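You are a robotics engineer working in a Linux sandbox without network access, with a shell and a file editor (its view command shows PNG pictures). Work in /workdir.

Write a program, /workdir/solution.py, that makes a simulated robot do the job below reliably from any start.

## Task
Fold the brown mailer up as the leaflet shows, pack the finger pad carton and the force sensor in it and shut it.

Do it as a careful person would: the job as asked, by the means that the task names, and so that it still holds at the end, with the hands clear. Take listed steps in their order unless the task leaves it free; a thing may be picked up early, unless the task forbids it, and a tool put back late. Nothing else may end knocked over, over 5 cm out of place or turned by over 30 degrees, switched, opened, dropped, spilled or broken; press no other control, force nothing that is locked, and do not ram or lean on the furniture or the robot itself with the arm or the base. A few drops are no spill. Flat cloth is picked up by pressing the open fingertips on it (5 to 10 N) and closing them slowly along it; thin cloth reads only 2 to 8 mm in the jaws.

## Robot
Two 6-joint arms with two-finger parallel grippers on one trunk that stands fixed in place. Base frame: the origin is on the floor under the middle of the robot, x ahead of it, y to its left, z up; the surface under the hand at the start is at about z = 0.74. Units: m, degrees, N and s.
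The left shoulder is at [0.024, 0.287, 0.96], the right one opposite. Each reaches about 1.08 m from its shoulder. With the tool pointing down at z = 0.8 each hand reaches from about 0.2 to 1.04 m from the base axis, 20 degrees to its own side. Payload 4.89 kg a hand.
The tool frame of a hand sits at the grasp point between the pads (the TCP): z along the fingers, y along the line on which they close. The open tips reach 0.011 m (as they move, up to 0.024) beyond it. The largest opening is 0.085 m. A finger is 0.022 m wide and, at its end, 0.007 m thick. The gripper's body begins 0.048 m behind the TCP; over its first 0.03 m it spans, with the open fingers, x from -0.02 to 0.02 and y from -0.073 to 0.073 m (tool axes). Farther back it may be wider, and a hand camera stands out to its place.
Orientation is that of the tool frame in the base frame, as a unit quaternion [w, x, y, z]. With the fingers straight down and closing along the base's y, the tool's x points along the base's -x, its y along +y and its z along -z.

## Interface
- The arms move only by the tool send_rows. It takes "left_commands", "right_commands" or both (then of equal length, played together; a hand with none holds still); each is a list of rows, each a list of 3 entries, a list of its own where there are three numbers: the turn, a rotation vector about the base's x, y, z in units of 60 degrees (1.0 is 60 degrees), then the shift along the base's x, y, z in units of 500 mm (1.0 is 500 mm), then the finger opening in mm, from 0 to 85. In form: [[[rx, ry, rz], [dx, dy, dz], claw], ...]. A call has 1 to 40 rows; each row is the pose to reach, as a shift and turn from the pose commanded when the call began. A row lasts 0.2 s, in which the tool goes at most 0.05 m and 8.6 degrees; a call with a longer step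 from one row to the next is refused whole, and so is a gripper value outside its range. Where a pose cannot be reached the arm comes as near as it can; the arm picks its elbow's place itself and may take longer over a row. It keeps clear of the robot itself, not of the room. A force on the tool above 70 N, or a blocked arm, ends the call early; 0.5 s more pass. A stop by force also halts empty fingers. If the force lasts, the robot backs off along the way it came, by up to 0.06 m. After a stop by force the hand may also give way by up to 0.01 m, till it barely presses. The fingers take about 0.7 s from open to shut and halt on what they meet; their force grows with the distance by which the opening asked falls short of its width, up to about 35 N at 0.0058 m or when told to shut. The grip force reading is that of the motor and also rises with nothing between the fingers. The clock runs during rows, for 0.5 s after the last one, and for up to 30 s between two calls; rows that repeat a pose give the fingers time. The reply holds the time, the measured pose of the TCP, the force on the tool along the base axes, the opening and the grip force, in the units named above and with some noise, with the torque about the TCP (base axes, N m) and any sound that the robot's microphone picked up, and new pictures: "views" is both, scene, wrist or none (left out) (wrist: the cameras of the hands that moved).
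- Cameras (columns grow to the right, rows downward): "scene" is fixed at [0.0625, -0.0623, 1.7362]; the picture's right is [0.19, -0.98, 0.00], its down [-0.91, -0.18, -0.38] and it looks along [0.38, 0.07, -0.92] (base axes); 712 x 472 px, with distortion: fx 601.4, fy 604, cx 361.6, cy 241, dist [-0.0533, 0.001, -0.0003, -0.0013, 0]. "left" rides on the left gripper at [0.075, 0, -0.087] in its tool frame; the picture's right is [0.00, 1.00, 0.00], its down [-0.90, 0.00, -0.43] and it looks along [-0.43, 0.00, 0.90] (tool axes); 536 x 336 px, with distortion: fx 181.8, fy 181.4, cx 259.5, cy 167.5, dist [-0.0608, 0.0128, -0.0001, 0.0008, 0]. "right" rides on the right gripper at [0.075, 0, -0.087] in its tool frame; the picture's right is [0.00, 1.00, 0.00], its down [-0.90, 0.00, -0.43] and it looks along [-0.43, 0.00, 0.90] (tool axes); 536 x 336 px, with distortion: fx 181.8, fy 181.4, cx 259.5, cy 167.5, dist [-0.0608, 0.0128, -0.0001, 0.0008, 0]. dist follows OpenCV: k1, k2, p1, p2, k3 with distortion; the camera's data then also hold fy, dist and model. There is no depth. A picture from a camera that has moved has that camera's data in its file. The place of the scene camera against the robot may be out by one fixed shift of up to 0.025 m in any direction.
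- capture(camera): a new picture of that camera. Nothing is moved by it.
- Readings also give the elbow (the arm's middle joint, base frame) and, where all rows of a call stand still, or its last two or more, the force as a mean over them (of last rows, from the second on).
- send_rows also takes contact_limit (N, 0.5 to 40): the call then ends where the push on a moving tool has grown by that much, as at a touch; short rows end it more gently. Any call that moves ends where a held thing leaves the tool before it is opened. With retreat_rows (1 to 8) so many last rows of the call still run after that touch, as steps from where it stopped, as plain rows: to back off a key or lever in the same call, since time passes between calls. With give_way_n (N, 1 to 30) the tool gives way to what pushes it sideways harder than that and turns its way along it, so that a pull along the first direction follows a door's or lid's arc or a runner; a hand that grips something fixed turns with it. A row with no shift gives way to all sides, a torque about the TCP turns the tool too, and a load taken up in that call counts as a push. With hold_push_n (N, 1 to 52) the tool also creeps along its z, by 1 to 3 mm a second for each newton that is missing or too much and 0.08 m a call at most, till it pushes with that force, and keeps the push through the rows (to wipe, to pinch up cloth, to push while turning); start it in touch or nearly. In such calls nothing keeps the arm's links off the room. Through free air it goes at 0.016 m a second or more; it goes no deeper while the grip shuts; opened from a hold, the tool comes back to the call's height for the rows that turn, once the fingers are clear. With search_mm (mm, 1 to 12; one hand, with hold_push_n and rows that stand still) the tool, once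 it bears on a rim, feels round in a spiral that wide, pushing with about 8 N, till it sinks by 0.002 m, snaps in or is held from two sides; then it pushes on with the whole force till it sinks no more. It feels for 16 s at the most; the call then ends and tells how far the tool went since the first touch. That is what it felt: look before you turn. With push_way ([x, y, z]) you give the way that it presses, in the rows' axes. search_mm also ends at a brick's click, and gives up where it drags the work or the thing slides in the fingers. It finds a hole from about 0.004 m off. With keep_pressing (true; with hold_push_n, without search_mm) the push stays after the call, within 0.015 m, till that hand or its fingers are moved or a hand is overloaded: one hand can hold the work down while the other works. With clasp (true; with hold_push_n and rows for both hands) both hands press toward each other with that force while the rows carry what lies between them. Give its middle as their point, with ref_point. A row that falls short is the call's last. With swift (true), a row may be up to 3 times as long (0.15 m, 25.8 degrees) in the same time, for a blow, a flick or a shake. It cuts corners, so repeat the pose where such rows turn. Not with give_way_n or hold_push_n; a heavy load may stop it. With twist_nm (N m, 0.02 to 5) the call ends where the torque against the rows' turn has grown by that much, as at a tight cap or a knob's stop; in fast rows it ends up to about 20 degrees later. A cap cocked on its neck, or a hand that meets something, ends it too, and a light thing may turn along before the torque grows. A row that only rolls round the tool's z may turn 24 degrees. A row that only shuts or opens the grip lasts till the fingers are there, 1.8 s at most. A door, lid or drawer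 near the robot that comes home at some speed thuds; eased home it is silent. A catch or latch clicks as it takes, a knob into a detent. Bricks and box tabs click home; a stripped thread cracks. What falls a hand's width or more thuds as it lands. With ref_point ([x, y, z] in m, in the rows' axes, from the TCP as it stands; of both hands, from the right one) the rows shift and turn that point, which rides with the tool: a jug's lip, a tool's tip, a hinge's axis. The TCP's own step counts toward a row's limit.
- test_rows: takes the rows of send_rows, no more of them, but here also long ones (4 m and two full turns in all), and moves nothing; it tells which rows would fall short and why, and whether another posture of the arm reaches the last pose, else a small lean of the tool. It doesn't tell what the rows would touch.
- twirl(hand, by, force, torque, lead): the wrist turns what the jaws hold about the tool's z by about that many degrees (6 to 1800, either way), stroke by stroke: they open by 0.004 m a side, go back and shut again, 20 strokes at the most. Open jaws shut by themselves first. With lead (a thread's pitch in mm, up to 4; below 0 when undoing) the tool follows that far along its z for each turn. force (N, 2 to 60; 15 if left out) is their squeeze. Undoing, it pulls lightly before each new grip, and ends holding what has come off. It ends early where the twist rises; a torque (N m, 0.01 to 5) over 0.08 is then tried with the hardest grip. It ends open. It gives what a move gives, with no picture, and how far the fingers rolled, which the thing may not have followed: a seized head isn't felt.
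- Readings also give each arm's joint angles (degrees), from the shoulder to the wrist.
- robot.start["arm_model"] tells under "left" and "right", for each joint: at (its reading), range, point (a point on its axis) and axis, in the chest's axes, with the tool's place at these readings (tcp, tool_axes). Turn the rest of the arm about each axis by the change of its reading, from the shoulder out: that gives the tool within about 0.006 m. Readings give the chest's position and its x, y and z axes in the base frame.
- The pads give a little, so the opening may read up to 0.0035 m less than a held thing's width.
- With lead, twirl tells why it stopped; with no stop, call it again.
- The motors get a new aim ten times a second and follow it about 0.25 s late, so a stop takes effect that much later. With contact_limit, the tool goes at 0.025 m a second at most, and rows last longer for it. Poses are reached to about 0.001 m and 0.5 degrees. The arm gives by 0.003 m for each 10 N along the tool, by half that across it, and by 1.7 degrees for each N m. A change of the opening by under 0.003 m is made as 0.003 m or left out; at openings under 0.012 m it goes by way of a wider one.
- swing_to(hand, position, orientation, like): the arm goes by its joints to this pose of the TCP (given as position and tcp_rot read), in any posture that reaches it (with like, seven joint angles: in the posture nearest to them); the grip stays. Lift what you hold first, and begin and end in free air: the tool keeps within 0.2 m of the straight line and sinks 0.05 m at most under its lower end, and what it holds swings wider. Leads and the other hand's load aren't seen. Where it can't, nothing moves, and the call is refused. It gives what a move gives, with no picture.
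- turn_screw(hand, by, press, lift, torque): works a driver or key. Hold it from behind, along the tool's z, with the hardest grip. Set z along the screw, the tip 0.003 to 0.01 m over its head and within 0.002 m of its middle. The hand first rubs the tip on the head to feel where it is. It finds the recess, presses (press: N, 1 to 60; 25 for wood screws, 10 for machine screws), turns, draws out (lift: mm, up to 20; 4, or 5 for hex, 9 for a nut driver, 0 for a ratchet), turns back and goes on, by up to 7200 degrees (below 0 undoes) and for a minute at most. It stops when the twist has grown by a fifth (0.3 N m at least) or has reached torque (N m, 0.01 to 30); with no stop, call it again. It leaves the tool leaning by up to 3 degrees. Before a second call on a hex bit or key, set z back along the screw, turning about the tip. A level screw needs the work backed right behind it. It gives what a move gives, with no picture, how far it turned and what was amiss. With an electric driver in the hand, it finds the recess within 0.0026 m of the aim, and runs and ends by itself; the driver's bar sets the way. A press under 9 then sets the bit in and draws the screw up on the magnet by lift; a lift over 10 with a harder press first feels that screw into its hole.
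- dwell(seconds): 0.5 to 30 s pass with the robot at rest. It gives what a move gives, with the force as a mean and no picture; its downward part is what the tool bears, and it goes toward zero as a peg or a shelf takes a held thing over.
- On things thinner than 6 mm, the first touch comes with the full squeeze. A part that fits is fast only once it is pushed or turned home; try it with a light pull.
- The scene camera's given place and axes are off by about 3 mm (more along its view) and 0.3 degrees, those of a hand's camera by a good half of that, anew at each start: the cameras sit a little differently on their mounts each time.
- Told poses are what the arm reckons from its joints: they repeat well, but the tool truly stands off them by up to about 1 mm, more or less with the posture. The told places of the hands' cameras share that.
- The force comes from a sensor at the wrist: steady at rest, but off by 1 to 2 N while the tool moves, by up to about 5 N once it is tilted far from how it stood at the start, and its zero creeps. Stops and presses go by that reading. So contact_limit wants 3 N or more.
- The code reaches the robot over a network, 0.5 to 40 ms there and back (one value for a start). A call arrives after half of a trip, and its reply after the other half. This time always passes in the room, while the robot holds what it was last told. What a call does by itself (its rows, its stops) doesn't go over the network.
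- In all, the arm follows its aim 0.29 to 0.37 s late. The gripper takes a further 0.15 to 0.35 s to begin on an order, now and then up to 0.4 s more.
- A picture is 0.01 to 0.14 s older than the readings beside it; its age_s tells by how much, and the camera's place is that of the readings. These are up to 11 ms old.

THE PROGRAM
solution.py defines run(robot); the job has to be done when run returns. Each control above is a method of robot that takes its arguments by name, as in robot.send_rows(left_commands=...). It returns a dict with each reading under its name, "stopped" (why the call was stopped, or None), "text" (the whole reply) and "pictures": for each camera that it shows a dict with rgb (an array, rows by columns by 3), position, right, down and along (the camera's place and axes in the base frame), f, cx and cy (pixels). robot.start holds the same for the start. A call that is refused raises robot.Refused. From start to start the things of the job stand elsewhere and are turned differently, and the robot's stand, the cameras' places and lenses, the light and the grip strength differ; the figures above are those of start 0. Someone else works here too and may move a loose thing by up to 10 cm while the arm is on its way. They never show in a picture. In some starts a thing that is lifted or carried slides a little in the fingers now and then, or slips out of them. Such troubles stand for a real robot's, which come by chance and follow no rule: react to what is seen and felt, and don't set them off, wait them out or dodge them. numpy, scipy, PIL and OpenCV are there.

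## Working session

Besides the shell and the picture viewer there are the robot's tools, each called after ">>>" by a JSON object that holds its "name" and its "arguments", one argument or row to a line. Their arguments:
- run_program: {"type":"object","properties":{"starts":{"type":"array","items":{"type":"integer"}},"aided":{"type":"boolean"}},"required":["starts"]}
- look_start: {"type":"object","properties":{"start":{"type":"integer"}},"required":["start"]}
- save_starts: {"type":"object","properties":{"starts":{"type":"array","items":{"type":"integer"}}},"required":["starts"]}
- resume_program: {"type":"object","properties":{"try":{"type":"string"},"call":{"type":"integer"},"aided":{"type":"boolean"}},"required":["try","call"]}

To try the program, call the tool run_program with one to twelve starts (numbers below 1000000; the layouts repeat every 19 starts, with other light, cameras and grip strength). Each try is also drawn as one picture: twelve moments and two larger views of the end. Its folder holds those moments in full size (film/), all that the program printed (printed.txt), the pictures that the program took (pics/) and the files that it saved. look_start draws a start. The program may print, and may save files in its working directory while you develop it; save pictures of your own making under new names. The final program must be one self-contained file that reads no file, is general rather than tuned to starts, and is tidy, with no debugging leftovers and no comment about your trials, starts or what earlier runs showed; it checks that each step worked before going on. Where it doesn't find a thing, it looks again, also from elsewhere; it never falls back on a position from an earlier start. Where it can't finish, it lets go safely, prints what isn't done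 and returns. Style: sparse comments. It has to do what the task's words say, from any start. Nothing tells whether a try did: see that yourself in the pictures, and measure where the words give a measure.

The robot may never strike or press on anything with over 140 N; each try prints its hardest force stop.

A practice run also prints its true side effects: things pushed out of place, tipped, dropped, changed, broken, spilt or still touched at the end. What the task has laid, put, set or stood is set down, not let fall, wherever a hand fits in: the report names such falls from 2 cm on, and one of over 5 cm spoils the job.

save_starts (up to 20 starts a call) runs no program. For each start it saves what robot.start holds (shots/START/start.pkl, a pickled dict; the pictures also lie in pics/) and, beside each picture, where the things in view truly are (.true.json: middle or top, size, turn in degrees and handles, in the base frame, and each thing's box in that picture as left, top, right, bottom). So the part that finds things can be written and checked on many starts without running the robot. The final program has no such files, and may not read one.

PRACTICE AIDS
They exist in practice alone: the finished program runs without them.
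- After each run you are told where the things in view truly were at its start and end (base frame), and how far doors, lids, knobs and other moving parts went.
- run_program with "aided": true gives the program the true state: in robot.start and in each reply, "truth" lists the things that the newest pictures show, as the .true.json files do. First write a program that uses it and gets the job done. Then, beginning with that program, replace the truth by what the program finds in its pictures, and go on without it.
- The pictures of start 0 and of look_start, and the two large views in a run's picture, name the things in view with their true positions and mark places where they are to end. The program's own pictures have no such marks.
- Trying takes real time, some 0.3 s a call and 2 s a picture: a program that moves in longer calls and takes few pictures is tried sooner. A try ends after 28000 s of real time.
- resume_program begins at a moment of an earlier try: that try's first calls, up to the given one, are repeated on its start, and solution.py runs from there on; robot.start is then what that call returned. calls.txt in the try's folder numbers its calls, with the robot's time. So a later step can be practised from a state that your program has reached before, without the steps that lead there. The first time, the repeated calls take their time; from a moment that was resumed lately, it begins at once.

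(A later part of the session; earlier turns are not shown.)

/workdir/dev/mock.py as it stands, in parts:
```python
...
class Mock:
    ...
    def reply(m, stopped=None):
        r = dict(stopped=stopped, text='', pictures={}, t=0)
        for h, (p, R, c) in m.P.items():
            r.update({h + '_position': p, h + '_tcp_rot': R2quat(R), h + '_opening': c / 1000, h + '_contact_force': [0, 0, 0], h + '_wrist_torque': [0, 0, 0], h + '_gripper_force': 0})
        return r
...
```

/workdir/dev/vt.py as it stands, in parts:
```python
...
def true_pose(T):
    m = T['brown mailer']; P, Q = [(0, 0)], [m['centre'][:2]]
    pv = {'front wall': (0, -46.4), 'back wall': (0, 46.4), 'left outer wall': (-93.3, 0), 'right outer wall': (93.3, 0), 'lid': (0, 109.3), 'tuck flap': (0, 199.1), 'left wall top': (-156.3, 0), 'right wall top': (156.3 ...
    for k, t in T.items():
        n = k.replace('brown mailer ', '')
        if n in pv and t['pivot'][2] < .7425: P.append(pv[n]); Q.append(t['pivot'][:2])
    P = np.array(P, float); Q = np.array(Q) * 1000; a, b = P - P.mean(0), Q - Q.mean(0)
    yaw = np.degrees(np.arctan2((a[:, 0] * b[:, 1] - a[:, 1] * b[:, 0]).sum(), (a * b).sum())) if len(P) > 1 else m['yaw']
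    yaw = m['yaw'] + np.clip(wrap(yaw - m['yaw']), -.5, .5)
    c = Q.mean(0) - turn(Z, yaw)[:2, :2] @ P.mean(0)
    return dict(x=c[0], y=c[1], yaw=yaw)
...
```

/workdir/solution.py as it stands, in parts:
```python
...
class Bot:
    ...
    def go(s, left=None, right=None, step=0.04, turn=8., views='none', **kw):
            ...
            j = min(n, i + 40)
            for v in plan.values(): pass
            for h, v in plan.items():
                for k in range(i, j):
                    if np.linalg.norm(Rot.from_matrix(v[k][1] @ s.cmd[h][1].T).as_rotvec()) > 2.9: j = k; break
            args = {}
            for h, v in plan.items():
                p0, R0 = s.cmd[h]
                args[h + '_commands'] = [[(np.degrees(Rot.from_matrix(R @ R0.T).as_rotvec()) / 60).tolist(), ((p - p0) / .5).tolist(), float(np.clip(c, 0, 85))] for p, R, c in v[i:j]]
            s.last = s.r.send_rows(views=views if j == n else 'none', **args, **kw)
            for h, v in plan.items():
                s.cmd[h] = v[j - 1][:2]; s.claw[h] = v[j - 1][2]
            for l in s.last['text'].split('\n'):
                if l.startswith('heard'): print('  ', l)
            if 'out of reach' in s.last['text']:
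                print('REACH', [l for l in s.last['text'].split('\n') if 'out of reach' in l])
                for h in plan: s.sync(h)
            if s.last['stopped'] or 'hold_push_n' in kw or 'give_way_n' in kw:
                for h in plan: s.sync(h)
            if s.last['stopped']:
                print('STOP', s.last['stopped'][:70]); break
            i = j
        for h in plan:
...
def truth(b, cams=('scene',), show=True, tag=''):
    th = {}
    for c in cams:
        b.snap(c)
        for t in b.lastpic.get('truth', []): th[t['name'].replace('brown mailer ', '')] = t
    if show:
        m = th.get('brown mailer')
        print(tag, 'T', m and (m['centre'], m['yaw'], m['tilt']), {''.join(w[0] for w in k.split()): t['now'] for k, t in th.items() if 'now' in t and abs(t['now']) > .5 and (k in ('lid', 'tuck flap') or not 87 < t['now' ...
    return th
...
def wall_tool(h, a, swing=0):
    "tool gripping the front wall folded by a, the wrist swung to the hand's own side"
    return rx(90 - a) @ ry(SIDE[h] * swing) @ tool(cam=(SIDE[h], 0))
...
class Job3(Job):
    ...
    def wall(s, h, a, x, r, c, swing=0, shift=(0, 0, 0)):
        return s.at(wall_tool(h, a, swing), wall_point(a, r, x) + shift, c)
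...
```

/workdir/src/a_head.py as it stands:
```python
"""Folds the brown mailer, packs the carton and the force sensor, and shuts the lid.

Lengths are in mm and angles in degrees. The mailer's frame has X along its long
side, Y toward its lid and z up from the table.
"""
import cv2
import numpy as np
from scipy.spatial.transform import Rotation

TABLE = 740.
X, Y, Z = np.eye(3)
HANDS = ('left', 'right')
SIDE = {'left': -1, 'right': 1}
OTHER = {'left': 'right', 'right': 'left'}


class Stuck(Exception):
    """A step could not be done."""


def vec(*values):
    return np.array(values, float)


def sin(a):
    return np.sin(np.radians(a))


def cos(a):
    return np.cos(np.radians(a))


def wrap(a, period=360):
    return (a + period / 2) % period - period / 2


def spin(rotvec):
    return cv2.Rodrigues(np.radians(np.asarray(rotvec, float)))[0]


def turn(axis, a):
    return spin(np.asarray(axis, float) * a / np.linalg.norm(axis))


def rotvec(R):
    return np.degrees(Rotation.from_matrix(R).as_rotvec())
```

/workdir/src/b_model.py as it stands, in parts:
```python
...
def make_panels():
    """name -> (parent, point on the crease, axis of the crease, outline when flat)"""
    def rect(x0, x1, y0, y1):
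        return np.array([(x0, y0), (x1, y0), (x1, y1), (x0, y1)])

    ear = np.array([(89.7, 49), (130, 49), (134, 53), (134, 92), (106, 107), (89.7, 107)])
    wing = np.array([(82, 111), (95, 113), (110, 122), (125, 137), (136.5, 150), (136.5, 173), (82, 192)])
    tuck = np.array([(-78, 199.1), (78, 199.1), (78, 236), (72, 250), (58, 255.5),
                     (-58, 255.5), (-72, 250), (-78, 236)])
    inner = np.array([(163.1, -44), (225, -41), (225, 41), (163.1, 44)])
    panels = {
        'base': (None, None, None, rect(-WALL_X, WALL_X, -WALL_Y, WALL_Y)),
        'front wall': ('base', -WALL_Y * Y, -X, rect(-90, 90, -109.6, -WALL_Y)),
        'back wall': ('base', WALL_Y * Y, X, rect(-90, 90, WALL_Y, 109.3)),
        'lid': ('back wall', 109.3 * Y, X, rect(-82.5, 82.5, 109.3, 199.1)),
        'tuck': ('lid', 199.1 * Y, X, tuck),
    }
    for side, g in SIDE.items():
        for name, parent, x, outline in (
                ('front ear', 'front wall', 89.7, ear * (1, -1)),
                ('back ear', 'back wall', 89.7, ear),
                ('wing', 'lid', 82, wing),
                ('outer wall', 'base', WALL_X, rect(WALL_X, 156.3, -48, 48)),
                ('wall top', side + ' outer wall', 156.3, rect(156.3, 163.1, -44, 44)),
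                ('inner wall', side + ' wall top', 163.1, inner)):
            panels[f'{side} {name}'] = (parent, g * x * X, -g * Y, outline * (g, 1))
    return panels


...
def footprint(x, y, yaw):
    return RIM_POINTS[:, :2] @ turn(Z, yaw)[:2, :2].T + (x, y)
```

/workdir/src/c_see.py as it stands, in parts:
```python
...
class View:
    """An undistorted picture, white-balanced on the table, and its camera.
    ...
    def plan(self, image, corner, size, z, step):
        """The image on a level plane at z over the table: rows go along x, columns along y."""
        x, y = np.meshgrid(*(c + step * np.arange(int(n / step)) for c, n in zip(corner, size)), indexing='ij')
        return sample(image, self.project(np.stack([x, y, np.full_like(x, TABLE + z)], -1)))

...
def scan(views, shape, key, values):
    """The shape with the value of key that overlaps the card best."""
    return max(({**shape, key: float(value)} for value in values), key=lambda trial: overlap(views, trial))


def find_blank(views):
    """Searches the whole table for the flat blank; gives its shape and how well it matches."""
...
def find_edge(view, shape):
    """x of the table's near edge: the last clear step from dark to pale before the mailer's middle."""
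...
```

```bash
cd /workdir; python3 - <<'E'
p='src/a_head.py'; s=open(p).read()
s=s.replace('import cv2\nimport numpy','import re\nfrom collections import namedtuple\n\nimport cv2\nimport numpy'); open(p,'w').write(s)
E
cat > src/e_arms.py <<'E'
# ---------------------------------------------------------------- moving

Aim = namedtuple('Aim', 'point axes opening', defaults=(None, None, None))
STILL = Aim()
OPEN = 85


def tip_length(opening):
    """How far the fingertips reach beyond the TCP."""
    return float(np.interp(opening, [0, 20, 40, 60, 73, 85], [24, 24.1, 22.4, 18.8, 15.2, 10.8]))


def tip_reach(R, way):
    """How far the shut fingertips stand out from their middle along way."""
    return 11 * abs(R[:, 0] @ way) + 7 * abs(R[:, 1] @ way)


def tool(lean=0, toward=(0, 1), camera=(0, -1)):
    """Fingers down with the camera on one side, then the wrist leant toward a level direction."""
    side = vec(*camera, 0) / np.hypot(*camera)
    return turn(np.cross(Z, (*toward, 0)), lean) @ np.column_stack([side, np.cross(-Z, side), -Z])


def lean_and_twist(R):
    """Splits tool axes so that blending them never swings the camera round the far side of the wrist."""
    axis = np.cross(-Z, R[:, 2])
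    lean = axis / max(np.linalg.norm(axis), 1e-9) * np.degrees(np.arctan2(np.linalg.norm(axis), -R[2, 2]))
    side = spin(-lean) @ R[:, 0]
    return vec(lean[0], lean[1], np.degrees(np.arctan2(-side[1], -side[0])))


def from_lean_and_twist(angles):
    return spin((*angles[:2], 0)) @ turn(Z, angles[2]) @ tool(camera=(-1, 0))


class Arms:
    """Moves the hands through lists of aims in the base frame; what an aim leaves out stays as it is."""

    def __init__(self, robot):
        self.robot = robot
        self.reply = robot.start
        self.aim = {hand: Aim(*self.pose(hand), min(self.opening(hand), OPEN)) for hand in HANDS}
        self.clicks = 0

    def pose(self, hand):
        w, x, y, z = self.reply[hand + '_tcp_rot']
        return vec(*self.reply[hand + '_position']) * 1000, Rotation.from_quat([x, y, z, w]).as_matrix()

    def opening(self, hand):
        return self.reply[hand + '_opening'] * 1000

    def tip(self, hand):
        point, axes = self.pose(hand)
        return point + axes[:, 2] * tip_length(self.opening(hand))

    def wait(self, seconds):
        self.reply = self.robot.dwell(seconds=seconds)

    def sync(self, hand):
        self.aim[hand] = Aim(*self.pose(hand), self.aim[hand].opening)

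    def rows(self, hand, path, step, swing):
        rows, last = [], self.aim[hand]
        for aim in path:
            aim = Aim(*(old if new is None else new for old, new in zip(last, aim)))
            a, b = lean_and_twist(last.axes), lean_and_twist(aim.axes)
            turned = np.linalg.norm((b - a)[:2]) + abs((b - a)[2])
            n = max(1, int(np.ceil(max(np.linalg.norm(aim.point - last.point) / step, turned / swing) - 1e-6)))
            rows += [Aim(last.point + (aim.point - last.point) * t, from_lean_and_twist(a + (b - a) * t),
                         last.opening + (aim.opening - last.opening) * t) for t in np.arange(1, n + 1) / n]
            last = aim
        return rows

    def send(self, rows, **options):
        commands = {
            hand + '_commands': [[(rotvec(row.axes @ self.aim[hand].axes.T) / 60).tolist(),
                                  ((row.point - self.aim[hand].point) / 500).tolist(),
                                  float(np.clip(row.opening, 0, OPEN))] for row in part]
            for hand, part in rows.items()}
        try:
            self.reply = self.robot.send_rows(views='none', **commands, **options)
        except self.robot.Refused as refusal:
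            raise Stuck(f'a move was refused: {refusal}') from None
        self.clicks += len(re.findall(r'heard:.*click', self.reply['text']))
        stop = self.reply['stopped'] or ('out of reach' if 'out of reach' in self.reply['text'] else None)
        named = re.search(r'row (\d+)', stop or '')
        count = len(next(iter(rows.values())))
        done = min(int(named.group(1)), count) if named else count
        for hand, part in rows.items():
            self.aim[hand] = part[done - 1]
            if stop or 'hold_push_n' in options:
                self.sync(hand)
        return stop, done

    def play(self, paths, step=40, swing=8, **options):
        """Gives why the move ended early, or None. Card that leaves the fingers doesn't end it."""
        losses = 0
        while paths:
            rows = {hand: self.rows(hand, path, step, swing) for hand, path in paths.items()}
            count = max(map(len, rows.values()))
            rows = {hand: part + part[-1:] * (count - len(part)) for hand, part in rows.items()}
            n = min([40, count] + [k for hand, part in rows.items() for k, row in enumerate(part)
                                   if np.linalg.norm(rotvec(row.axes @ self.aim[hand].axes.T)) > 165])
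            stop, done = self.send({hand: part[:n] for hand, part in rows.items()}, **options)
            if stop:
                losses += 1
                if 'left the tool' not in stop or losses > 5:
                    return stop
                done -= 1
            paths = {hand: part[done:] for hand, part in rows.items() if part[done:]}
        return None

    def move(self, paths, **options):
        stop = self.play(paths, **options)
        if stop:
            raise Stuck(stop)

    def go(self, hand, *path, **options):
        self.move({hand: path}, **options)

    def touch(self, hand, *path, force=3, **options):
        """Moves till the tool meets something; tells whether it did."""
        stop = self.play({hand: path}, contact_limit=force, **options)
        if stop and 'force' not in stop:
            raise Stuck(stop)
        return bool(stop)

    def press(self, hand, force, seconds, **options):
        self.go(hand, *[STILL] * round(seconds / .2), hold_push_n=force, push_way=[0, 0, -1], **options)

    def lift(self, hand, height):
        """Straight up into free air, where the arm's pose tells again what it was last told."""
        point = self.aim[hand].point
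        self.go(hand, Aim(vec(*point[:2], max(point[2] + 15, TABLE + height))), STILL)
        self.sync(hand)

    def withdraw(self, hand):
        """Lets go of whatever the hand has and backs it out along its fingers."""
        point, axes, opening = self.aim[hand]
        if point[2] < TABLE + 170:
            held = self.opening(hand) > opening + 1.5
            self.play({hand: [Aim(point + 4 * Z, None, min(self.opening(hand) + 14 * held, OPEN)), STILL, STILL]})
            self.play({hand: [Aim(point + 4 * Z - 110 * axes[:, 2]), STILL]}, step=15)
            self.sync(hand)


E
cat > src/f_job.py <<'E'
# ---------------------------------------------------------------- the job

ITEMS = {'force sensor': (find_sensor, 45), 'finger pad carton': (find_carton, 70)}
HAND_CAMERA_ERROR = [.3] * 3 + [2.5] * 3
SCENE_CAMERA_ERROR = [.5] * 3 + [20] * 3
GENTLE = {'contact_limit': 20}
GRIP_X = 219
FORKED = 45


class Station:
    """What is known of the table, the mailer and the items, and how it is kept up to date."""

    def __init__(self, robot):
        self.robot = robot
        self.arms = Arms(robot)
        self.fixes = {camera: np.zeros(6) for camera in ('scene', *HANDS)}
        self.shape = None
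        self.edge = None
        self.free_table = None
        self.items = {}
        self.loose = {}

    def world(self, point):
        return vec(self.shape['x'], self.shape['y'], TABLE) + turn(Z, self.shape['yaw']) @ point

    def local(self, point):
        return turn(Z, -self.shape['yaw']) @ (point - self.world(np.zeros(3)))

    def at(self, R, point, opening=0):
        """The aim that puts the middle of the fingertips at a point; R and point in the mailer's frame."""
        return Aim(self.world(point - R[:, 2] * tip_length(opening)), turn(Z, self.shape['yaw']) @ R, opening)

    def angle(self, crease):
        return self.shape.get(crease, 0)

    def views(self, *cameras):
        return [View(self.robot.capture(camera=camera)['pictures'][camera], self.fixes[camera])
                for camera in cameras or self.fixes]

    def lookout(self, hand, x, y, height, camera=(-1, 0), lean=0):
        """A pose to look from, in the base frame."""
        return Aim(vec(x, y, TABLE + height), tool(lean, (0, -SIDE[hand]), camera), OPEN)

    def survey(self):
        """Finds the blank, the table's edge and the items, and calibrates the cameras on the blank."""
        views = [View(self.robot.start['pictures'][camera], fix) for camera, fix in self.fixes.items()]
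        for x, spread in ((400, 450), (550, 200), (350, 250), (500, 400)):
            shape, match = find_blank(views)
            if match > .5 and self.calibrate(shape):
                return
            self.arms.move({hand: [self.lookout(hand, x, -SIDE[hand] * spread, 300), STILL] for hand in HANDS})
            views = self.views()
        raise Stuck('the flat mailer was not found')

    def calibrate(self, shape):
        x, y = footprint(shape['x'], shape['y'], shape['yaw']).mean(0)
        x, views = np.clip(x, 400, 540), []
        for spread, height, side in ((210, 150, (0, 1)), (140, 150, (0, -1)), (330, 260, (-1, 0))):
            self.arms.move({hand: [self.lookout(hand, x, y - g * spread, height, (side[0], g * side[1]),
                                                20 * abs(side[0])), STILL] for hand, g in SIDE.items()})
            views += self.views(*HANDS)
        views += self.views('scene')
        errors = [(fix, SCENE_CAMERA_ERROR if camera == 'scene' else HAND_CAMERA_ERROR)
                  for camera, fix in self.fixes.items()]
        for fix in self.fixes.values():
            fix[:] = 0
        anywhere = {'x': 30, 'y': 30, 'yaw': 5}
        shape = fit(views[:-1], find_blank(views[:-1])[0], anywhere, reaches=(20, 12, 8, 5))[0]
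        self.shape, agree, _ = fit(views, shape, anywhere, errors, reaches=(20, 12, 8, 5, 3, 2, 2))
        edges = [edge for edge in (find_edge(view, self.shape) for view in views[-3:]) if edge]
        if agree < .6 or not edges:
            return False
        self.edge = float(np.median(edges))
        self.free_table = np.max([view.plan(view.pale, (0, -800), (900, 1600), 0, 10) for view in views], 0)
        for name in ITEMS:
            self.seek(name, views)
        return True

    def seek(self, name, views=None):
        """Searches the whole table for an item, from further places if need be."""
        find = ITEMS[name][0]
        for x, spread in ((400, 450), (550, 300), (380, 200), (None, None)):
            pose, clear = find(views or self.views(), vec(self.edge - 10, -700), (540, 1400))
            if clear > 1.2:
                self.items[name] = pose
                return
            if x:
                self.arms.move({hand: [self.lookout(hand, x, -g * spread, 300), STILL] for hand, g in SIDE.items()})
                views = None
        raise Stuck(f'the {name} was not found')

    def look(self, *cameras, folded=None):
        """Updates the mailer's place and its loose creases; folded maps creases to the angles they may have."""
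        views = self.views(*cameras)
        free = {'x': 15, 'y': 15, 'yaw': 5, **self.loose}
        shape = self.shape
        for wide in (False, True):
            for key, span in (('x', 120), ('y', 120), ('yaw', 45)) * 3 * wide:
                shape = scan(views, shape, key, shape[key] + np.linspace(-span, span, 31))
            for crease, angles in (folded or {}).items():
                shape = scan(views, shape, crease, angles)
                free[crease] = 10
            found, agree, doubt = fit(views, shape, free)
            if agree > .5 and max(doubt['x'], doubt['y']) < 1.5:
                self.shape = found
                return views
        if cameras:
            return self.look(folded=folded)
        raise Stuck('the mailer was not seen where it should be')

    def rest(self, *hands):
        """Takes hands to their places beside the mailer, from where they see it."""
        self.arms.move({hand: [self.at(tool(25, (SIDE[hand], 0)), vec(SIDE[hand] * 240, -10, 175)), STILL]
                        for hand in hands or HANDS})


class Job(Station):

    def hand_for(self, name):
        leftmost = max(self.items, key=lambda other: self.items[other][1])
        return 'left' if name == leftmost else 'right'

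    # Items

    def item_aim(self, pose, height, opening, width):
        R = turn(Z, pose[2]) @ tool(8, (0, -1))
        return Aim(vec(*pose[:2], TABLE + height) - R[:, 2] * tip_length(width), R, opening)

    def pick(self, name, hand):
        """Takes an item from the table, the carton by its ends; gives the pose at which it was gripped."""
        find, width = ITEMS[name]
        opening = min(width + 25, OPEN)
        height = 110
        for _ in range(8):
            x, y, yaw = self.items[name]
            pose = vec(x, y, wrap(yaw + 90, 180) - 90 if find is find_carton else -90)
            self.arms.go(hand, self.item_aim(pose, height, opening, width), STILL)
            seen, clear = find(self.views(hand), pose[:2] - 130, (260, 260))
            if clear < 1.2:
                self.arms.lift(hand, 260)
                self.seek(name)
                height = 110
                continue
            self.items[name] = seen
            if np.linalg.norm(seen[:2] - pose[:2]) > 12:
                continue
            if height > 40:
                height = 40
                continue
            pose = vec(*seen[:2], pose[2] + (wrap(seen[2] - pose[2], 180) if find is find_carton else 0))
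            self.arms.go(hand, self.item_aim(pose, 26, opening, width))
            if not self.arms.touch(hand, self.item_aim(pose, 5, opening, width), force=6):
                self.arms.go(hand, Aim(opening=width - 8), STILL)
                if abs(self.arms.opening(hand) - width + 1) < 3.5:
                    return pose
                self.arms.go(hand, Aim(opening=opening))
            self.arms.lift(hand, 110)
            height = 110
        raise Stuck(f'the {name} could not be picked up')

    def holds(self, hand, width):
        return self.arms.opening(hand) > width - 5

    def park(self, name, hand, keep_out):
        """Sets an item down at the nearest clear spot on its hand's side."""
        width = ITEMS[name][1]
        x, y = np.meshgrid(np.arange(0, 900, 10), np.arange(-800, 800, 10), indexing='ij')
        clear = cv2.erode(cv2.morphologyEx(self.free_table, cv2.MORPH_CLOSE, np.ones((3, 3))), np.ones((9, 9))) > .5
        near = np.hypot(x - self.items[name][0], y - self.items[name][1]) < 90
        usable = (clear | near) & (x > max(self.edge + 70, 330)) & (x < self.goal()[0] + 190) & (SIDE[hand] * y < 0)
        spots = np.column_stack([x[usable], y[usable]])
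        others = [pose[:2] for other, pose in self.items.items() if other != name]
        spots = spots[(gap(spots, keep_out) > width * .6 + 35) & (gap(spots, others) > 130)]
        if not len(spots):
            raise Stuck(f'there is no room to put the {name} aside')
        pose = self.pick(name, hand)
        spot = vec(*spots[gap(spots, [pose[:2]]).argmin()], -90)
        self.arms.go(hand, *(self.item_aim(p, 18, None, width) for p in (pose, spot)), step=20)
        self.arms.touch(hand, self.item_aim(spot, 4, None, width))
        self.arms.go(hand, Aim(opening=min(width + 20, OPEN)), STILL)
        self.arms.lift(hand, 130)
        pose, clear = ITEMS[name][0](self.views(hand), spot[:2] - 130, (260, 260))
        self.items[name] = pose
        self.arms.lift(hand, 230)
        if clear < 1.2:
            self.seek(name)

    # Laying the blank square in front of the robot

    def goal(self):
        return vec(max(420, self.edge + 100), 0, -90)

    def drag_path(self):
        """Poses of the blank on its way to the goal; it leaves the leaflet's side first."""
        change = vec(*(self.shape[key] for key in ('x', 'y', 'yaw'))) - self.goal()
        change[2] = wrap(change[2])
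        return [self.goal() + change * (max(0, 1 - t / .35), 1 - t, 1 - t) for t in np.linspace(0, 1, 21)]

    def clear_the_way(self):
        for _ in range(6):
            path = self.drag_path()
            spots = [(g * x, y) for g in (-1, 1) for x in (GRIP_X, 235) for y in (-55, 55)]
            work = [(g * x, y) for g in (-1, 1) for x in (250, 280) for y in (-30, 0, 30)]
            work += [(-x, y) for x in (100, 130, 160) for y in (200, 230, 260)]
            keep_out = np.vstack([footprint(*pose) for pose in path] +
                                 [spots @ turn(Z, pose[2])[:2, :2].T + pose[:2] for pose in path] +
                                 [work @ turn(Z, path[-1][2])[:2, :2].T + path[-1][:2]])
            in_the_way = [name for name, pose in self.items.items()
                          if gap([pose[:2]], keep_out)[0] < ITEMS[name][1] * .6 + 15]
            if not in_the_way:
                return
            self.park(in_the_way[0], self.hand_for(in_the_way[0]), keep_out)
        raise Stuck('the items stay in the way of the blank')

    def pinch(self, hand):
        """Takes the end of an inner wall by its side edges; tells whether it is held.

        One finger comes down beside the wall and pushes it, so that the other is sure to clear it.
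        """
        g = SIDE[hand]
        upright = tool(camera=(-g, 0))

        def finger_at(y, z, roll=4.5):
            R = turn(X, -roll) @ upright
            return self.at(R, vec(g * GRIP_X, y, z) - turn(X, -roll) @ Y * OPEN / 2, OPEN)

        for height in (130, 45):
            before = self.world(g * GRIP_X * X)
            self.arms.go(hand, finger_at(46, height), STILL)
            self.look(hand, 'scene')
            if np.linalg.norm(self.world(g * GRIP_X * X) - before) > 20:
                return False
        self.arms.go(hand, finger_at(46, 22), step=15)
        if self.arms.touch(hand, finger_at(46, 6), force=5):
            return False
        floor = 0
        if self.arms.touch(hand, finger_at(46, -3), step=2):
            floor = self.local(self.arms.tip(hand))[2] - sin(4.5) * OPEN / 2
        if floor > 2.4:
            return False
        self.arms.go(hand, finger_at(46, floor + .8), finger_at(39.5, floor + .8), STILL, finger_at(40.5, floor + .8),
                     finger_at(40.5, floor + 1.2, 0), STILL, Aim(opening=78), step=2, swing=1.5)
        return self.arms.opening(hand) > 81

    def held_aim(self, hand, pose, height=0):
        """Where the hand has to be for the blank in it to lie at pose."""
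        point, axes, _ = self.arms.aim[hand]
        return Aim(vec(*pose[:2], TABLE + height) + turn(Z, pose[2]) @ self.local(point),
                   turn(Z, pose[2] - self.shape['yaw']) @ axes)

    def lay_out(self):
        """Drags the blank to the goal; the left hand ends holding it by the left inner wall."""
        for _ in range(7):
            self.clear_the_way()
            hand = 'right' if wrap(self.shape['yaw'] + 90) > 30 else 'left'
            away = OTHER[hand]
            self.arms.move({hand: [Aim(opening=OPEN)], away: [self.lookout(away, 430, -SIDE[away] * 470, 260, lean=25)]})
            if self.pinch(hand):
                self.look(hand, 'scene')
                path = self.drag_path()
                self.arms.go(hand, *[self.held_aim(hand, pose, 1) for pose in path], step=15, swing=3)
                self.shape.update(zip(('x', 'y', 'yaw'), path[-1]))
                self.look()
                off = self.drag_path()[0] - self.goal()
                if hand == 'left' and self.arms.opening(hand) > 81 and (np.abs(off) < (8, 15, 3)).all():
                    return
            self.arms.go(hand, Aim(opening=OPEN), STILL)
            self.arms.lift(hand, 200)
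        raise Stuck('the blank could not be laid square')


def gap(points, others):
    """The distance from each point to the nearest of the others."""
    return cKDTree(others).query(points)[0]


E
sed -i 's/^from scipy.spatial.transform import Rotation/from scipy.spatial import cKDTree\nfrom scipy.spatial.transform import Rotation/' src/a_head.py
cat > dev/log.py <<'E'


# ---- dev logging
import json as _json, time as _time, traceback as _tb
np.set_printoptions(precision=1, suppress=True, linewidth=200)
_PV = {'front wall': (0, -46.4), 'back wall': (0, 46.4), 'left outer wall': (-93.3, 0), 'right outer wall': (93.3, 0), 'lid': (0, 109.3), 'tuck flap': (0, 199.1), 'left wall top': (-156.3, 0), 'right wall top': (156.3, 0), 'left inner wall': (-163.1, 0), 'right inner wall': (163.1, 0)}
def _short(k): return ''.join(w[0] for w in k.split())
def _true_pose(T):
    m = T['brown mailer']; P, Q = [(0, 0)], [m['centre'][:2]]
    for k, t in T.items():
        n = k.replace('brown mailer ', '')
        if n in _PV and t['pivot'][2] < .7435: P.append(_PV[n]); Q.append(t['pivot'][:2])
    P = np.array(P, float); Q = np.array(Q) * 1000; a, b = P - P.mean(0), Q - Q.mean(0)
    yaw = np.degrees(np.arctan2((a[:, 0] * b[:, 1] - a[:, 1] * b[:, 0]).sum(), (a * b).sum())) if len(P) > 1 else m['yaw']
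    yaw = m['yaw'] + np.clip(wrap(yaw - m['yaw']), -.5, .5)
    return vec(*(Q.mean(0) - turn(Z, yaw)[:2, :2] @ P.mean(0)), yaw)
class _Spy:
    def __init__(s, robot):
        s.r = robot; s.start = robot.start; s.Refused = robot.Refused; s.n = 0; s.T = {}; s.t = 0; s.out = open('log.txt', 'w'); s.seen = set()
    def log(s, *a): s.out.write(f'[{s.n} {s.t:.0f}s] ' + ' '.join(map(str, a)) + '\n'); s.out.flush()
    def call(s, name, **k):
        s.n += 1; r = getattr(s.r, name)(**k); s.t = r.get('t', s.t)
        if name == 'capture':
            for t in r.get('truth', []): s.T[t['name']] = t
        else:
            s.T = {}
            import inspect
            fr = [f for f in inspect.stack() if isinstance(f.frame.f_locals.get('self'), Station) and f.function != '_w']
            hs = [h for h in HANDS if h + '_commands' in k]; J = s.job
            s.log('   ', fr[0].function if fr else '', fr[0].lineno if fr else '', name[:1], len(k[hs[0] + '_commands']) if hs else '', *[f"{h[0]} {J.local(vec(*r[h + '_position']) * 1000 + Rotation.from_quat(np.roll(r[h + '_tcp_rot'], -1)).as_matrix()[:, 2] * tip_length(r[h + '_opening'] * 1000)) if J.shape else ''} o{r[h + '_opening'] * 1000:.1f} F{vec(*r[h + '_contact_force'])}" for h in HANDS],
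                  (r['stopped'] or '')[:90], *[l[:160] for l in r['text'].split('\n') if l.startswith('heard') or 'out of reach' in l])
            key = re.sub(r'[\d.]+', '', r['stopped'] or '')
            if key not in s.seen: s.seen.add(key); s.log('TEXT', r['text'][:400].replace('\n', ' | '))
        return r
    def capture(s, **k): return s.call('capture', **k)
    def send_rows(s, **k): return s.call('send_rows', **k)
    def dwell(s, **k): return s.call('dwell', **k)
_FITS = []
_fit = fit
def fit(*a, **k):
    r = _fit(*a, **k); _FITS.append(r); return r
def _state(J):
    return dict(n=J.robot.n, shape=J.shape and {k: float(v) for k, v in J.shape.items()}, fixes={k: v.tolist() for k, v in J.fixes.items()}, edge=J.edge, items={k: v.tolist() for k, v in J.items.items()}, loose=J.loose, opening={h: float(a.opening) for h, a in J.arms.aim.items()}, aim={h: [a.point.tolist(), a.axes.tolist()] for h, a in J.arms.aim.items()})
def _report(J, name):
    S = J.robot; T = S.T; sh = J.shape; txt = ''
    if sh:
        txt = f"{vec(sh['x'], sh['y'], sh['yaw'])} " + ' '.join(f'{_short(k)}={v:.1f}' for k, v in sh.items() if k not in ('x', 'y', 'yaw'))
        if _FITS: txt += f" agree {_FITS[-1][1]:.2f} doubt {vec(*_FITS[-1][2].values())} fits {len(_FITS)}"
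        if 'brown mailer' in T:
            e = vec(sh['x'], sh['y'], sh['yaw']) - _true_pose(T); e[2] = wrap(e[2]); m = T['brown mailer']
            txt += f" | ERR {e} z{m['centre'][2] * 1000 - 741.5:.0f} t{m['tilt']} " + ' '.join(f"{_short(k[13:])}={t['now']}" for k, t in sorted(T.items()) if 'now' in t and abs(t['now']) > 1.5)
    _FITS.clear(); S.log(name, txt)
def _spy_on(name, after=None):
    cls = next(c for c in Job.__mro__ if name in c.__dict__); f = getattr(cls, name)
    def _w(J, *a, **k):
        S = J.robot; brief = ' '.join(x for x in a if isinstance(x, str))
        if name != 'look':
            S.log('>', name, brief); open('states.txt', 'a').write(_json.dumps(dict(step=f'{name} {brief}', **_state(J))) + '\n')
        try: r = f(J, *a, **k)
        except Stuck as e:
            _report(J, f'STUCK {name}: {e}'); print(f'[{S.n}] STUCK', name, brief, str(e)[:100]); raise
        if name in ('look', 'calibrate'): _report(J, name + ' ' + brief)
        if after: after(J, r, *a)
        return r
    setattr(cls, name, _w)
def _items(J, r, *a):
    T = J.robot.T; J.robot.log('items', *[f"{_short(n)} {p} " + (f"err {p[:2] - vec(*T[n]['centre'][:2]) * 1000}" if n in T else '') for n, p in J.items.items()], 'edge', J.edge)
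for _n in ('look', 'pinch', 'lay_out', 'pick', 'fold_front', 'fold_back', 'raise_back', 'fold_ears', 'fold_ear', 'roll_side', 'pack', 'fold_tuck', 'fold_wing', 'shut_lid', 'hold_front', 'push_upright', 'bring_back'):
    if hasattr(Job, _n): _spy_on(_n)
for _n in ('seek', 'park'): _spy_on(_n, _items)
_spy_on('calibrate', lambda J, r, *a: J.robot.log('fixes', *[np.array2string(v, precision=2) for v in J.fixes.values()], r))
for _n, (_f, _wd) in list(ITEMS.items()):
    def _g(views, corner, size, floor=0, _f=_f, _n=_n):
        p, c = _f(views, corner, size, floor); T = _SPY.T
        _SPY.log('find', _short(_n), p, f'{c:.1f}', f"err {p[:2] - vec(*T[_n]['centre'][:2]) * 1000} yaw {T[_n]['yaw']} tilt {T[_n]['tilt']} z {T[_n]['centre'][2]}" if _n in T else ''); return p, c
    globals()[_f.__name__] = _g; ITEMS[_n] = (_g, _wd)
_init = Station.__init__
def _new(J, robot):
    global _SPY
    _SPY = _Spy(robot); _SPY.job = J; _init(J, _SPY)
Station.__init__ = _new
def _restore(J, st):
    J.shape = st['shape']; J.edge = st['edge']; J.loose = st['loose']; J.items = {k: vec(*v) for k, v in st['items'].items()}; J.robot.n = st['n']
    J.free_table = np.ones((90, 160), np.float32)
    for k, v in st['fixes'].items(): J.fixes[k][:] = v
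    for h, o in st['opening'].items(): J.arms.aim[h] = Aim(vec(*st['aim'][h][0]), np.array(st['aim'][h][1]), o)
E
cat > dev/r1.py <<'E'
def run(robot):
    J = Job(robot)
    try:
        J.survey(); J.lay_out(); print('laid', J.robot.t)
    except Stuck as e: print('stuck', e)
E
cat > src/build.sh <<'E'
#!/bin/bash
cd /workdir; cat src/[a-z]_*.py "$@" > solution.py; python3 -m py_compile solution.py && wc -l solution.py
E
chmod +x src/build.sh; src/build.sh dev/log.py dev/r1.py
```

```text
915 solution.py
```

>>> {"name": "run_program", "arguments": {
  "starts": [1,2,4,5,8,11,13,14,16,17],
  "aided": true
}}

```text
start 1: the program ran to its end; ended at 108 s after 86 calls; force stops 0; side effects: spares mailer left inner is still touched; picture: runs/034_start1/film.png
truly, at the start (base frame, m): brown mailer middle [0.435, 0.168, 0.741], turned -53.0 degrees; finger pad carton middle [0.466, -0.112, 0.749], turned 170.0 degrees; brown mailer inside top [0.438, 0.17, 0.743], turned -53.0 degrees; force sensor middle [0.541, 0.466, 0.749], turned -179.0 degrees; brown mailer left lid wing middle [0.495, 0.343, 0.741], turned to 0.0 degrees (shut 90.0, open 0.0); brown mailer left back ear middle [0.43, 0.302, 0.741], turned to 0.0 degrees (shut 90.0, open 0.0); brown mailer right inner wall middle [0.55, 0.012, 0.741], turned to -0.0 degrees (shut 90.0, open 0.0); brown mailer right wall top middle [0.53, 0.039, 0.741], turned to -0.0 degrees (shut 90.0, open 0.0); brown mailer right outer wall middle [0.509, 0.067, 0.741], turned to -0.0 degrees (shut 90.0, open 0.0); brown mailer left inner wall middle [0.319, 0.323, 0.741], turned to -0.0 degrees (shut 90.0, open 0.0); brown mailer left wall top middle [0.339, 0.296, 0.741], turned to -0.0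 degrees (shut 90.0, open 0.0); brown mailer left outer wall middle [0.36, 0.268, 0.741], turned to -0.0 degrees (shut 90.0, open 0.0); brown mailer lid middle [0.559, 0.26, 0.741], turned to -0.0 degrees (shut 90.0, open 0.0); brown mailer right front ear middle [0.439, 0.034, 0.741], turned to -0.0 degrees (shut 90.0, open 0.0); brown mailer tuck flap middle [0.617, 0.303, 0.741], turned to -0.0 degrees (shut 90.0, open 0.0); brown mailer right back ear middle [0.562, 0.125, 0.741], turned to 0.0 degrees (shut 90.0, open 0.0)
truly, at the end (base frame, m): brown mailer middle [0.42, 0.002, 0.742], turned -90.0 degrees; finger pad carton middle [0.58, -0.22, 0.749], turned 90.0 degrees; brown mailer inside top [0.424, 0.002, 0.743], turned -90.0 degrees; force sensor middle [0.541, 0.466, 0.749], turned -179.0 degrees; brown mailer left inner wall middle [0.419, 0.196, 0.742], turned to -0.3 degrees (shut 90.0, open 0.0); brown mailer left wall top middle [0.419, 0.162, 0.742], turned to -0.3 degrees (shut 90.0, open 0.0); brown mailer left outer wall middle [0.419, 0.127, 0.742], turned to 0.3 degrees (shut 90.0, open 0.0); brown mailer left back ear middle [0.496, 0.112, 0.742], turned to 0.1 degrees (shut 90.0, open 0.0); brown mailer left front ear middle [0.343, 0.112, 0.742], turned to 0.2 degrees (shut 90.0, open 0.0); brown mailer left lid wing middle [0.573, 0.107, 0.742], turned to 0.1 degrees (shut 90.0, open 0.0); brown mailer front wall middle [0.342, 0.002, 0.742], turned to 0.9 degrees (shut 90.0, open 0.0); brown mailer back wall middle [0.498, 0.002, 0.742], turned to -0.1 degrees (shut 90.0, open 0.0); brown mailer lid middle [0.574, 0.002, 0.742], turned to 0.1 degrees (shut 90.0, open 0.0); brown mailer tuck flap middle [0.647, 0.003, 0.742], turned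 to -0.0 degrees (shut 90.0, open 0.0); brown mailer right back ear middle [0.497, -0.108, 0.742], turned to 0.0 degrees (shut 90.0, open 0.0); brown mailer right front ear middle [0.344, -0.108, 0.742], turned to 0.1 degrees (shut 90.0, open 0.0)
truly, parts that move: brown mailer left lid wing turns from 90 (shut) to 0 (open) degrees: 0 at the start, 0 to 0.1 on the way, 0.1 at the end; brown mailer left back ear turns from 90 (shut) to 0 (open) degrees: 0 at the start, 0 to 0.1 on the way, 0.1 at the end; brown mailer right inner wall turns from 90 (shut) to 0 (open) degrees: -0 at the start, -0.1 to -0 on the way, -0.1 at the end; brown mailer right wall top turns from 90 (shut) to 0 (open) degrees: -0 at the start, -0.2 to -0 on the way, -0.2 at the end; brown mailer right outer wall turns from 90 (shut) to 0 (open) degrees: -0 at the start, -0 to 0.7 on the way, 0.7 at the end; brown mailer left inner wall turns from 90 (shut) to 0 (open) degrees: -0 at the start, -0.3 to 0.3 on the way, -0.3 at the end; brown mailer left wall top turns from 90 (shut) to 0 (open) degrees: -0 at the start, -0.3 to -0 on the way, -0.3 at the end; brown mailer left outer wall turns from 90 (shut) to 0 (open) degrees: -0 at the start, -0.4 to 0.3 on the way, 0.3 at the end
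laid 107.7

start 2: the program ran to its end; ended at 95 s after 74 calls; force stops 0; side effects: spares mailer left inner is still touched; picture: runs/034_start2/film.png
truly, at the start (base frame, m): brown mailer middle [0.443, 0.109, 0.741], turned -108.0 degrees; finger pad carton middle [0.451, -0.216, 0.749], turned -5.0 degrees; brown mailer inside top [0.447, 0.108, 0.743], turned -108.0 degrees; force sensor middle [0.448, 0.352, 0.749], turned -107.0 degrees; brown mailer right lid wing middle [0.557, -0.039, 0.741], turned to 0.0 degrees (shut 90.0, open 0.0); brown mailer left inner wall middle [0.504, 0.293, 0.741], turned to -0.0 degrees (shut 90.0, open 0.0); brown mailer right back ear middle [0.481, -0.02, 0.741], turned to 0.0 degrees (shut 90.0, open 0.0); brown mailer left wall top middle [0.494, 0.261, 0.741], turned to -0.0 degrees (shut 90.0, open 0.0); brown mailer left back ear middle [0.551, 0.19, 0.741], turned to 0.0 degrees (shut 90.0, open 0.0); brown mailer left outer wall middle [0.483, 0.228, 0.741], turned to -0.0 degrees (shut 90.0, open 0.0); brown mailer right inner wall middle [0.383, -0.075, 0.741], turned to -0.0 degrees (shut 90.0, open 0.0); brown mailer left lid wing middle [0.622, 0.16, 0.741], turned to 0.0 degrees (shut 90.0, open 0.0); brown mailer right wall top middle [0.393, -0.043, 0.741], turned to -0.0 degrees (shut 90.0, open 0.0); brown mailer right outer wall middle [0.404, -0.01, 0.741], turned to -0.0 degrees (shut 90.0, open 0.0); brown mailer lid middle [0.59, 0.061, 0.741], turned to -0.0 degrees (shut 90.0, open 0.0); brown mailer tuck flap middle [0.659, 0.038, 0.741], turned to -0.0 degrees (shut 90.0, open 0.0)
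truly, at the end (base frame, m): brown mailer middle [0.419, 0.001, 0.742], turned -91.0 degrees; finger pad carton middle [0.549, -0.26, 0.749], turned -90.0 degrees; brown mailer inside top [0.423, 0.001, 0.743], turned -91.0 degrees; force sensor middle [0.41, 0.39, 0.749], turned -106.0 degrees; brown mailer left inner wall middle [0.421, 0.195, 0.742], turned to -0.3 degrees (shut 90.0, open 0.0); brown mailer left wall top middle [0.421, 0.161, 0.742], turned to -0.3 degrees (shut 90.0, open 0.0); brown mailer left outer wall middle [0.42, 0.126, 0.742], turned to 0.3 degrees (shut 90.0, open 0.0); brown mailer left back ear middle [0.497, 0.11, 0.742], turned to 0.0 degrees (shut 90.0, open 0.0); brown mailer left front ear middle [0.344, 0.112, 0.742], turned to 0.0 degrees (shut 90.0, open 0.0); brown mailer left lid wing middle [0.574, 0.104, 0.742], turned to 0.0 degrees (shut 90.0, open 0.0); brown mailer front wall middle [0.342, 0.002, 0.742], turned to 1.0 degrees (shut 90.0, open 0.0); brown mailer back wall middle [0.497, 0.0, 0.742], turned to -0.0 degrees (shut 90.0, open 0.0); brown mailer lid middle [0.574, 0.0, 0.742], turned to 0.0 degrees (shut 90.0, open 0.0); brown mailer tuck flap middle [0.646, -0.001, 0.742], turned to 0.0 degrees (shut 90.0, open 0.0); brown mailer right back ear middle [0.495, -0.11, 0.742], turned to 0.0 degrees (shut 90.0, open 0.0); brown mailer right front ear middle [0.342, -0.108, 0.742], turned to 0.0 degrees (shut 90.0, open 0.0)
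truly, parts that move: brown mailer right lid wing turns from 90 (shut) to 0 (open) degrees: 0 at the start, 0 to 0 on the way, 0 at the end; brown mailer left inner wall turns from 90 (shut) to 0 (open) degrees: -0 at the start, -0.3 to -0 on the way, -0.3 at the end; brown mailer right back ear turns from 90 (shut) to 0 (open) degrees: 0 at the start, 0 to 0 on the way, 0 at the end; brown mailer left wall top turns from 90 (shut) to 0 (open) degrees: -0 at the start, -0.3 to -0 on the way, -0.3 at the end; brown mailer left back ear turns from 90 (shut) to 0 (open) degrees: 0 at the start, 0 to 0 on the way, 0 at the end; brown mailer left outer wall turns from 90 (shut) to 0 (open) degrees: -0 at the start, -0 to 0.3 on the way, 0.3 at the end; brown mailer right inner wall turns from 90 (shut) to 0 (open) degrees: -0 at the start, -0 to -0 on the way, -0 at the end; brown mailer left lid wing turns from 90 (shut) to 0 (open) degrees: 0 at the start, 0 to 0 on the way, 0 at the end
laid 94.6

start 4: the program ran to its end; ended at 160 s after 126 calls; force stops 0; side effects: spares mailer left inner is still touched; picture: runs/034_start4/film.png
truly, at the start (base frame, m): brown mailer middle [0.421, -0.067, 0.741], turned -56.0 degrees; finger pad carton middle [0.632, -0.222, 0.749], turned -90.0 degrees; brown mailer inside top [0.424, -0.064, 0.743], turned -56.0 degrees; force sensor middle [0.478, 0.326, 0.749], turned -65.0 degrees; brown mailer right inner wall middle [0.53, -0.227, 0.741], turned to -0.0 degrees (shut 90.0, open 0.0); brown mailer right wall top middle [0.511, -0.199, 0.741], turned to -0.0 degrees (shut 90.0, open 0.0); brown mailer right outer wall middle [0.491, -0.17, 0.741], turned to -0.0 degrees (shut 90.0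, open 0.0); brown mailer right back ear middle [0.546, -0.114, 0.741], turned to 0.0 degrees (shut 90.0, open 0.0); brown mailer right lid wing middle [0.607, -0.066, 0.741], turned to 0.0 degrees (shut 90.0, open 0.0); brown mailer right front ear middle [0.42, -0.201, 0.741], turned to -0.0 degrees (shut 90.0, open 0.0); brown mailer left lid wing middle [0.488, 0.107, 0.741], turned to 0.0 degrees (shut 90.0, open 0.0); leaflet middle [0.834, -0.099, 0.873], turned -84.0 degrees; brown mailer tuck flap middle [0.608, 0.062, 0.741], turned to -0.0 degrees (shut 90.0, open 0.0); brown mailer left back ear middle [0.422, 0.067, 0.741], turned to 0.0 degrees (shut 90.0, open 0.0); brown mailer back wall middle [0.485, -0.023, 0.741], turned to -0.0 degrees (shut 90.0, open 0.0); brown mailer lid middle [0.548, 0.02, 0.741], turned to -0.0 degrees (shut 90.0, open 0.0)
truly, at the end (base frame, m): brown mailer middle [0.422, 0.001, 0.742], turned -90.0 degrees; finger pad carton middle [0.601, -0.319, 0.749], turned -90.0 degrees; brown mailer inside top [0.426, 0.001, 0.743], turned -90.0 degrees; force sensor middle [0.478, 0.326, 0.749], turned -65.0 degrees; brown mailer left inner wall middle [0.421, 0.195, 0.742], turned to -0.0 degrees (shut 90.0, open 0.0); brown mailer left wall top middle [0.421, 0.161, 0.742], turned to -0.1 degrees (shut 90.0, open 0.0); brown mailer left outer wall middle [0.422, 0.126, 0.742], turned to 0.1 degrees (shut 90.0, open 0.0); brown mailer left back ear middle [0.498, 0.111, 0.742], turned to 0.1 degrees (shut 90.0, open 0.0); brown mailer left front ear middle [0.345, 0.11, 0.742], turned to 0.0 degrees (shut 90.0, open 0.0); brown mailer left lid wing middle [0.575, 0.106, 0.742], turned to 0.1 degrees (shut 90.0, open 0.0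); brown mailer front wall middle [0.345, 0.0, 0.742], turned to 0.9 degrees (shut 90.0, open 0.0); brown mailer back wall middle [0.5, 0.001, 0.742], turned to -0.1 degrees (shut 90.0, open 0.0); brown mailer lid middle [0.577, 0.002, 0.742], turned to 0.1 degrees (shut 90.0, open 0.0); brown mailer tuck flap middle [0.649, 0.002, 0.742], turned to -0.0 degrees (shut 90.0, open 0.0); brown mailer right back ear middle [0.499, -0.109, 0.742], turned to 0.0 degrees (shut 90.0, open 0.0); brown mailer right front ear middle [0.347, -0.11, 0.742], turned to -0.0 degrees (shut 90.0, open 0.0)
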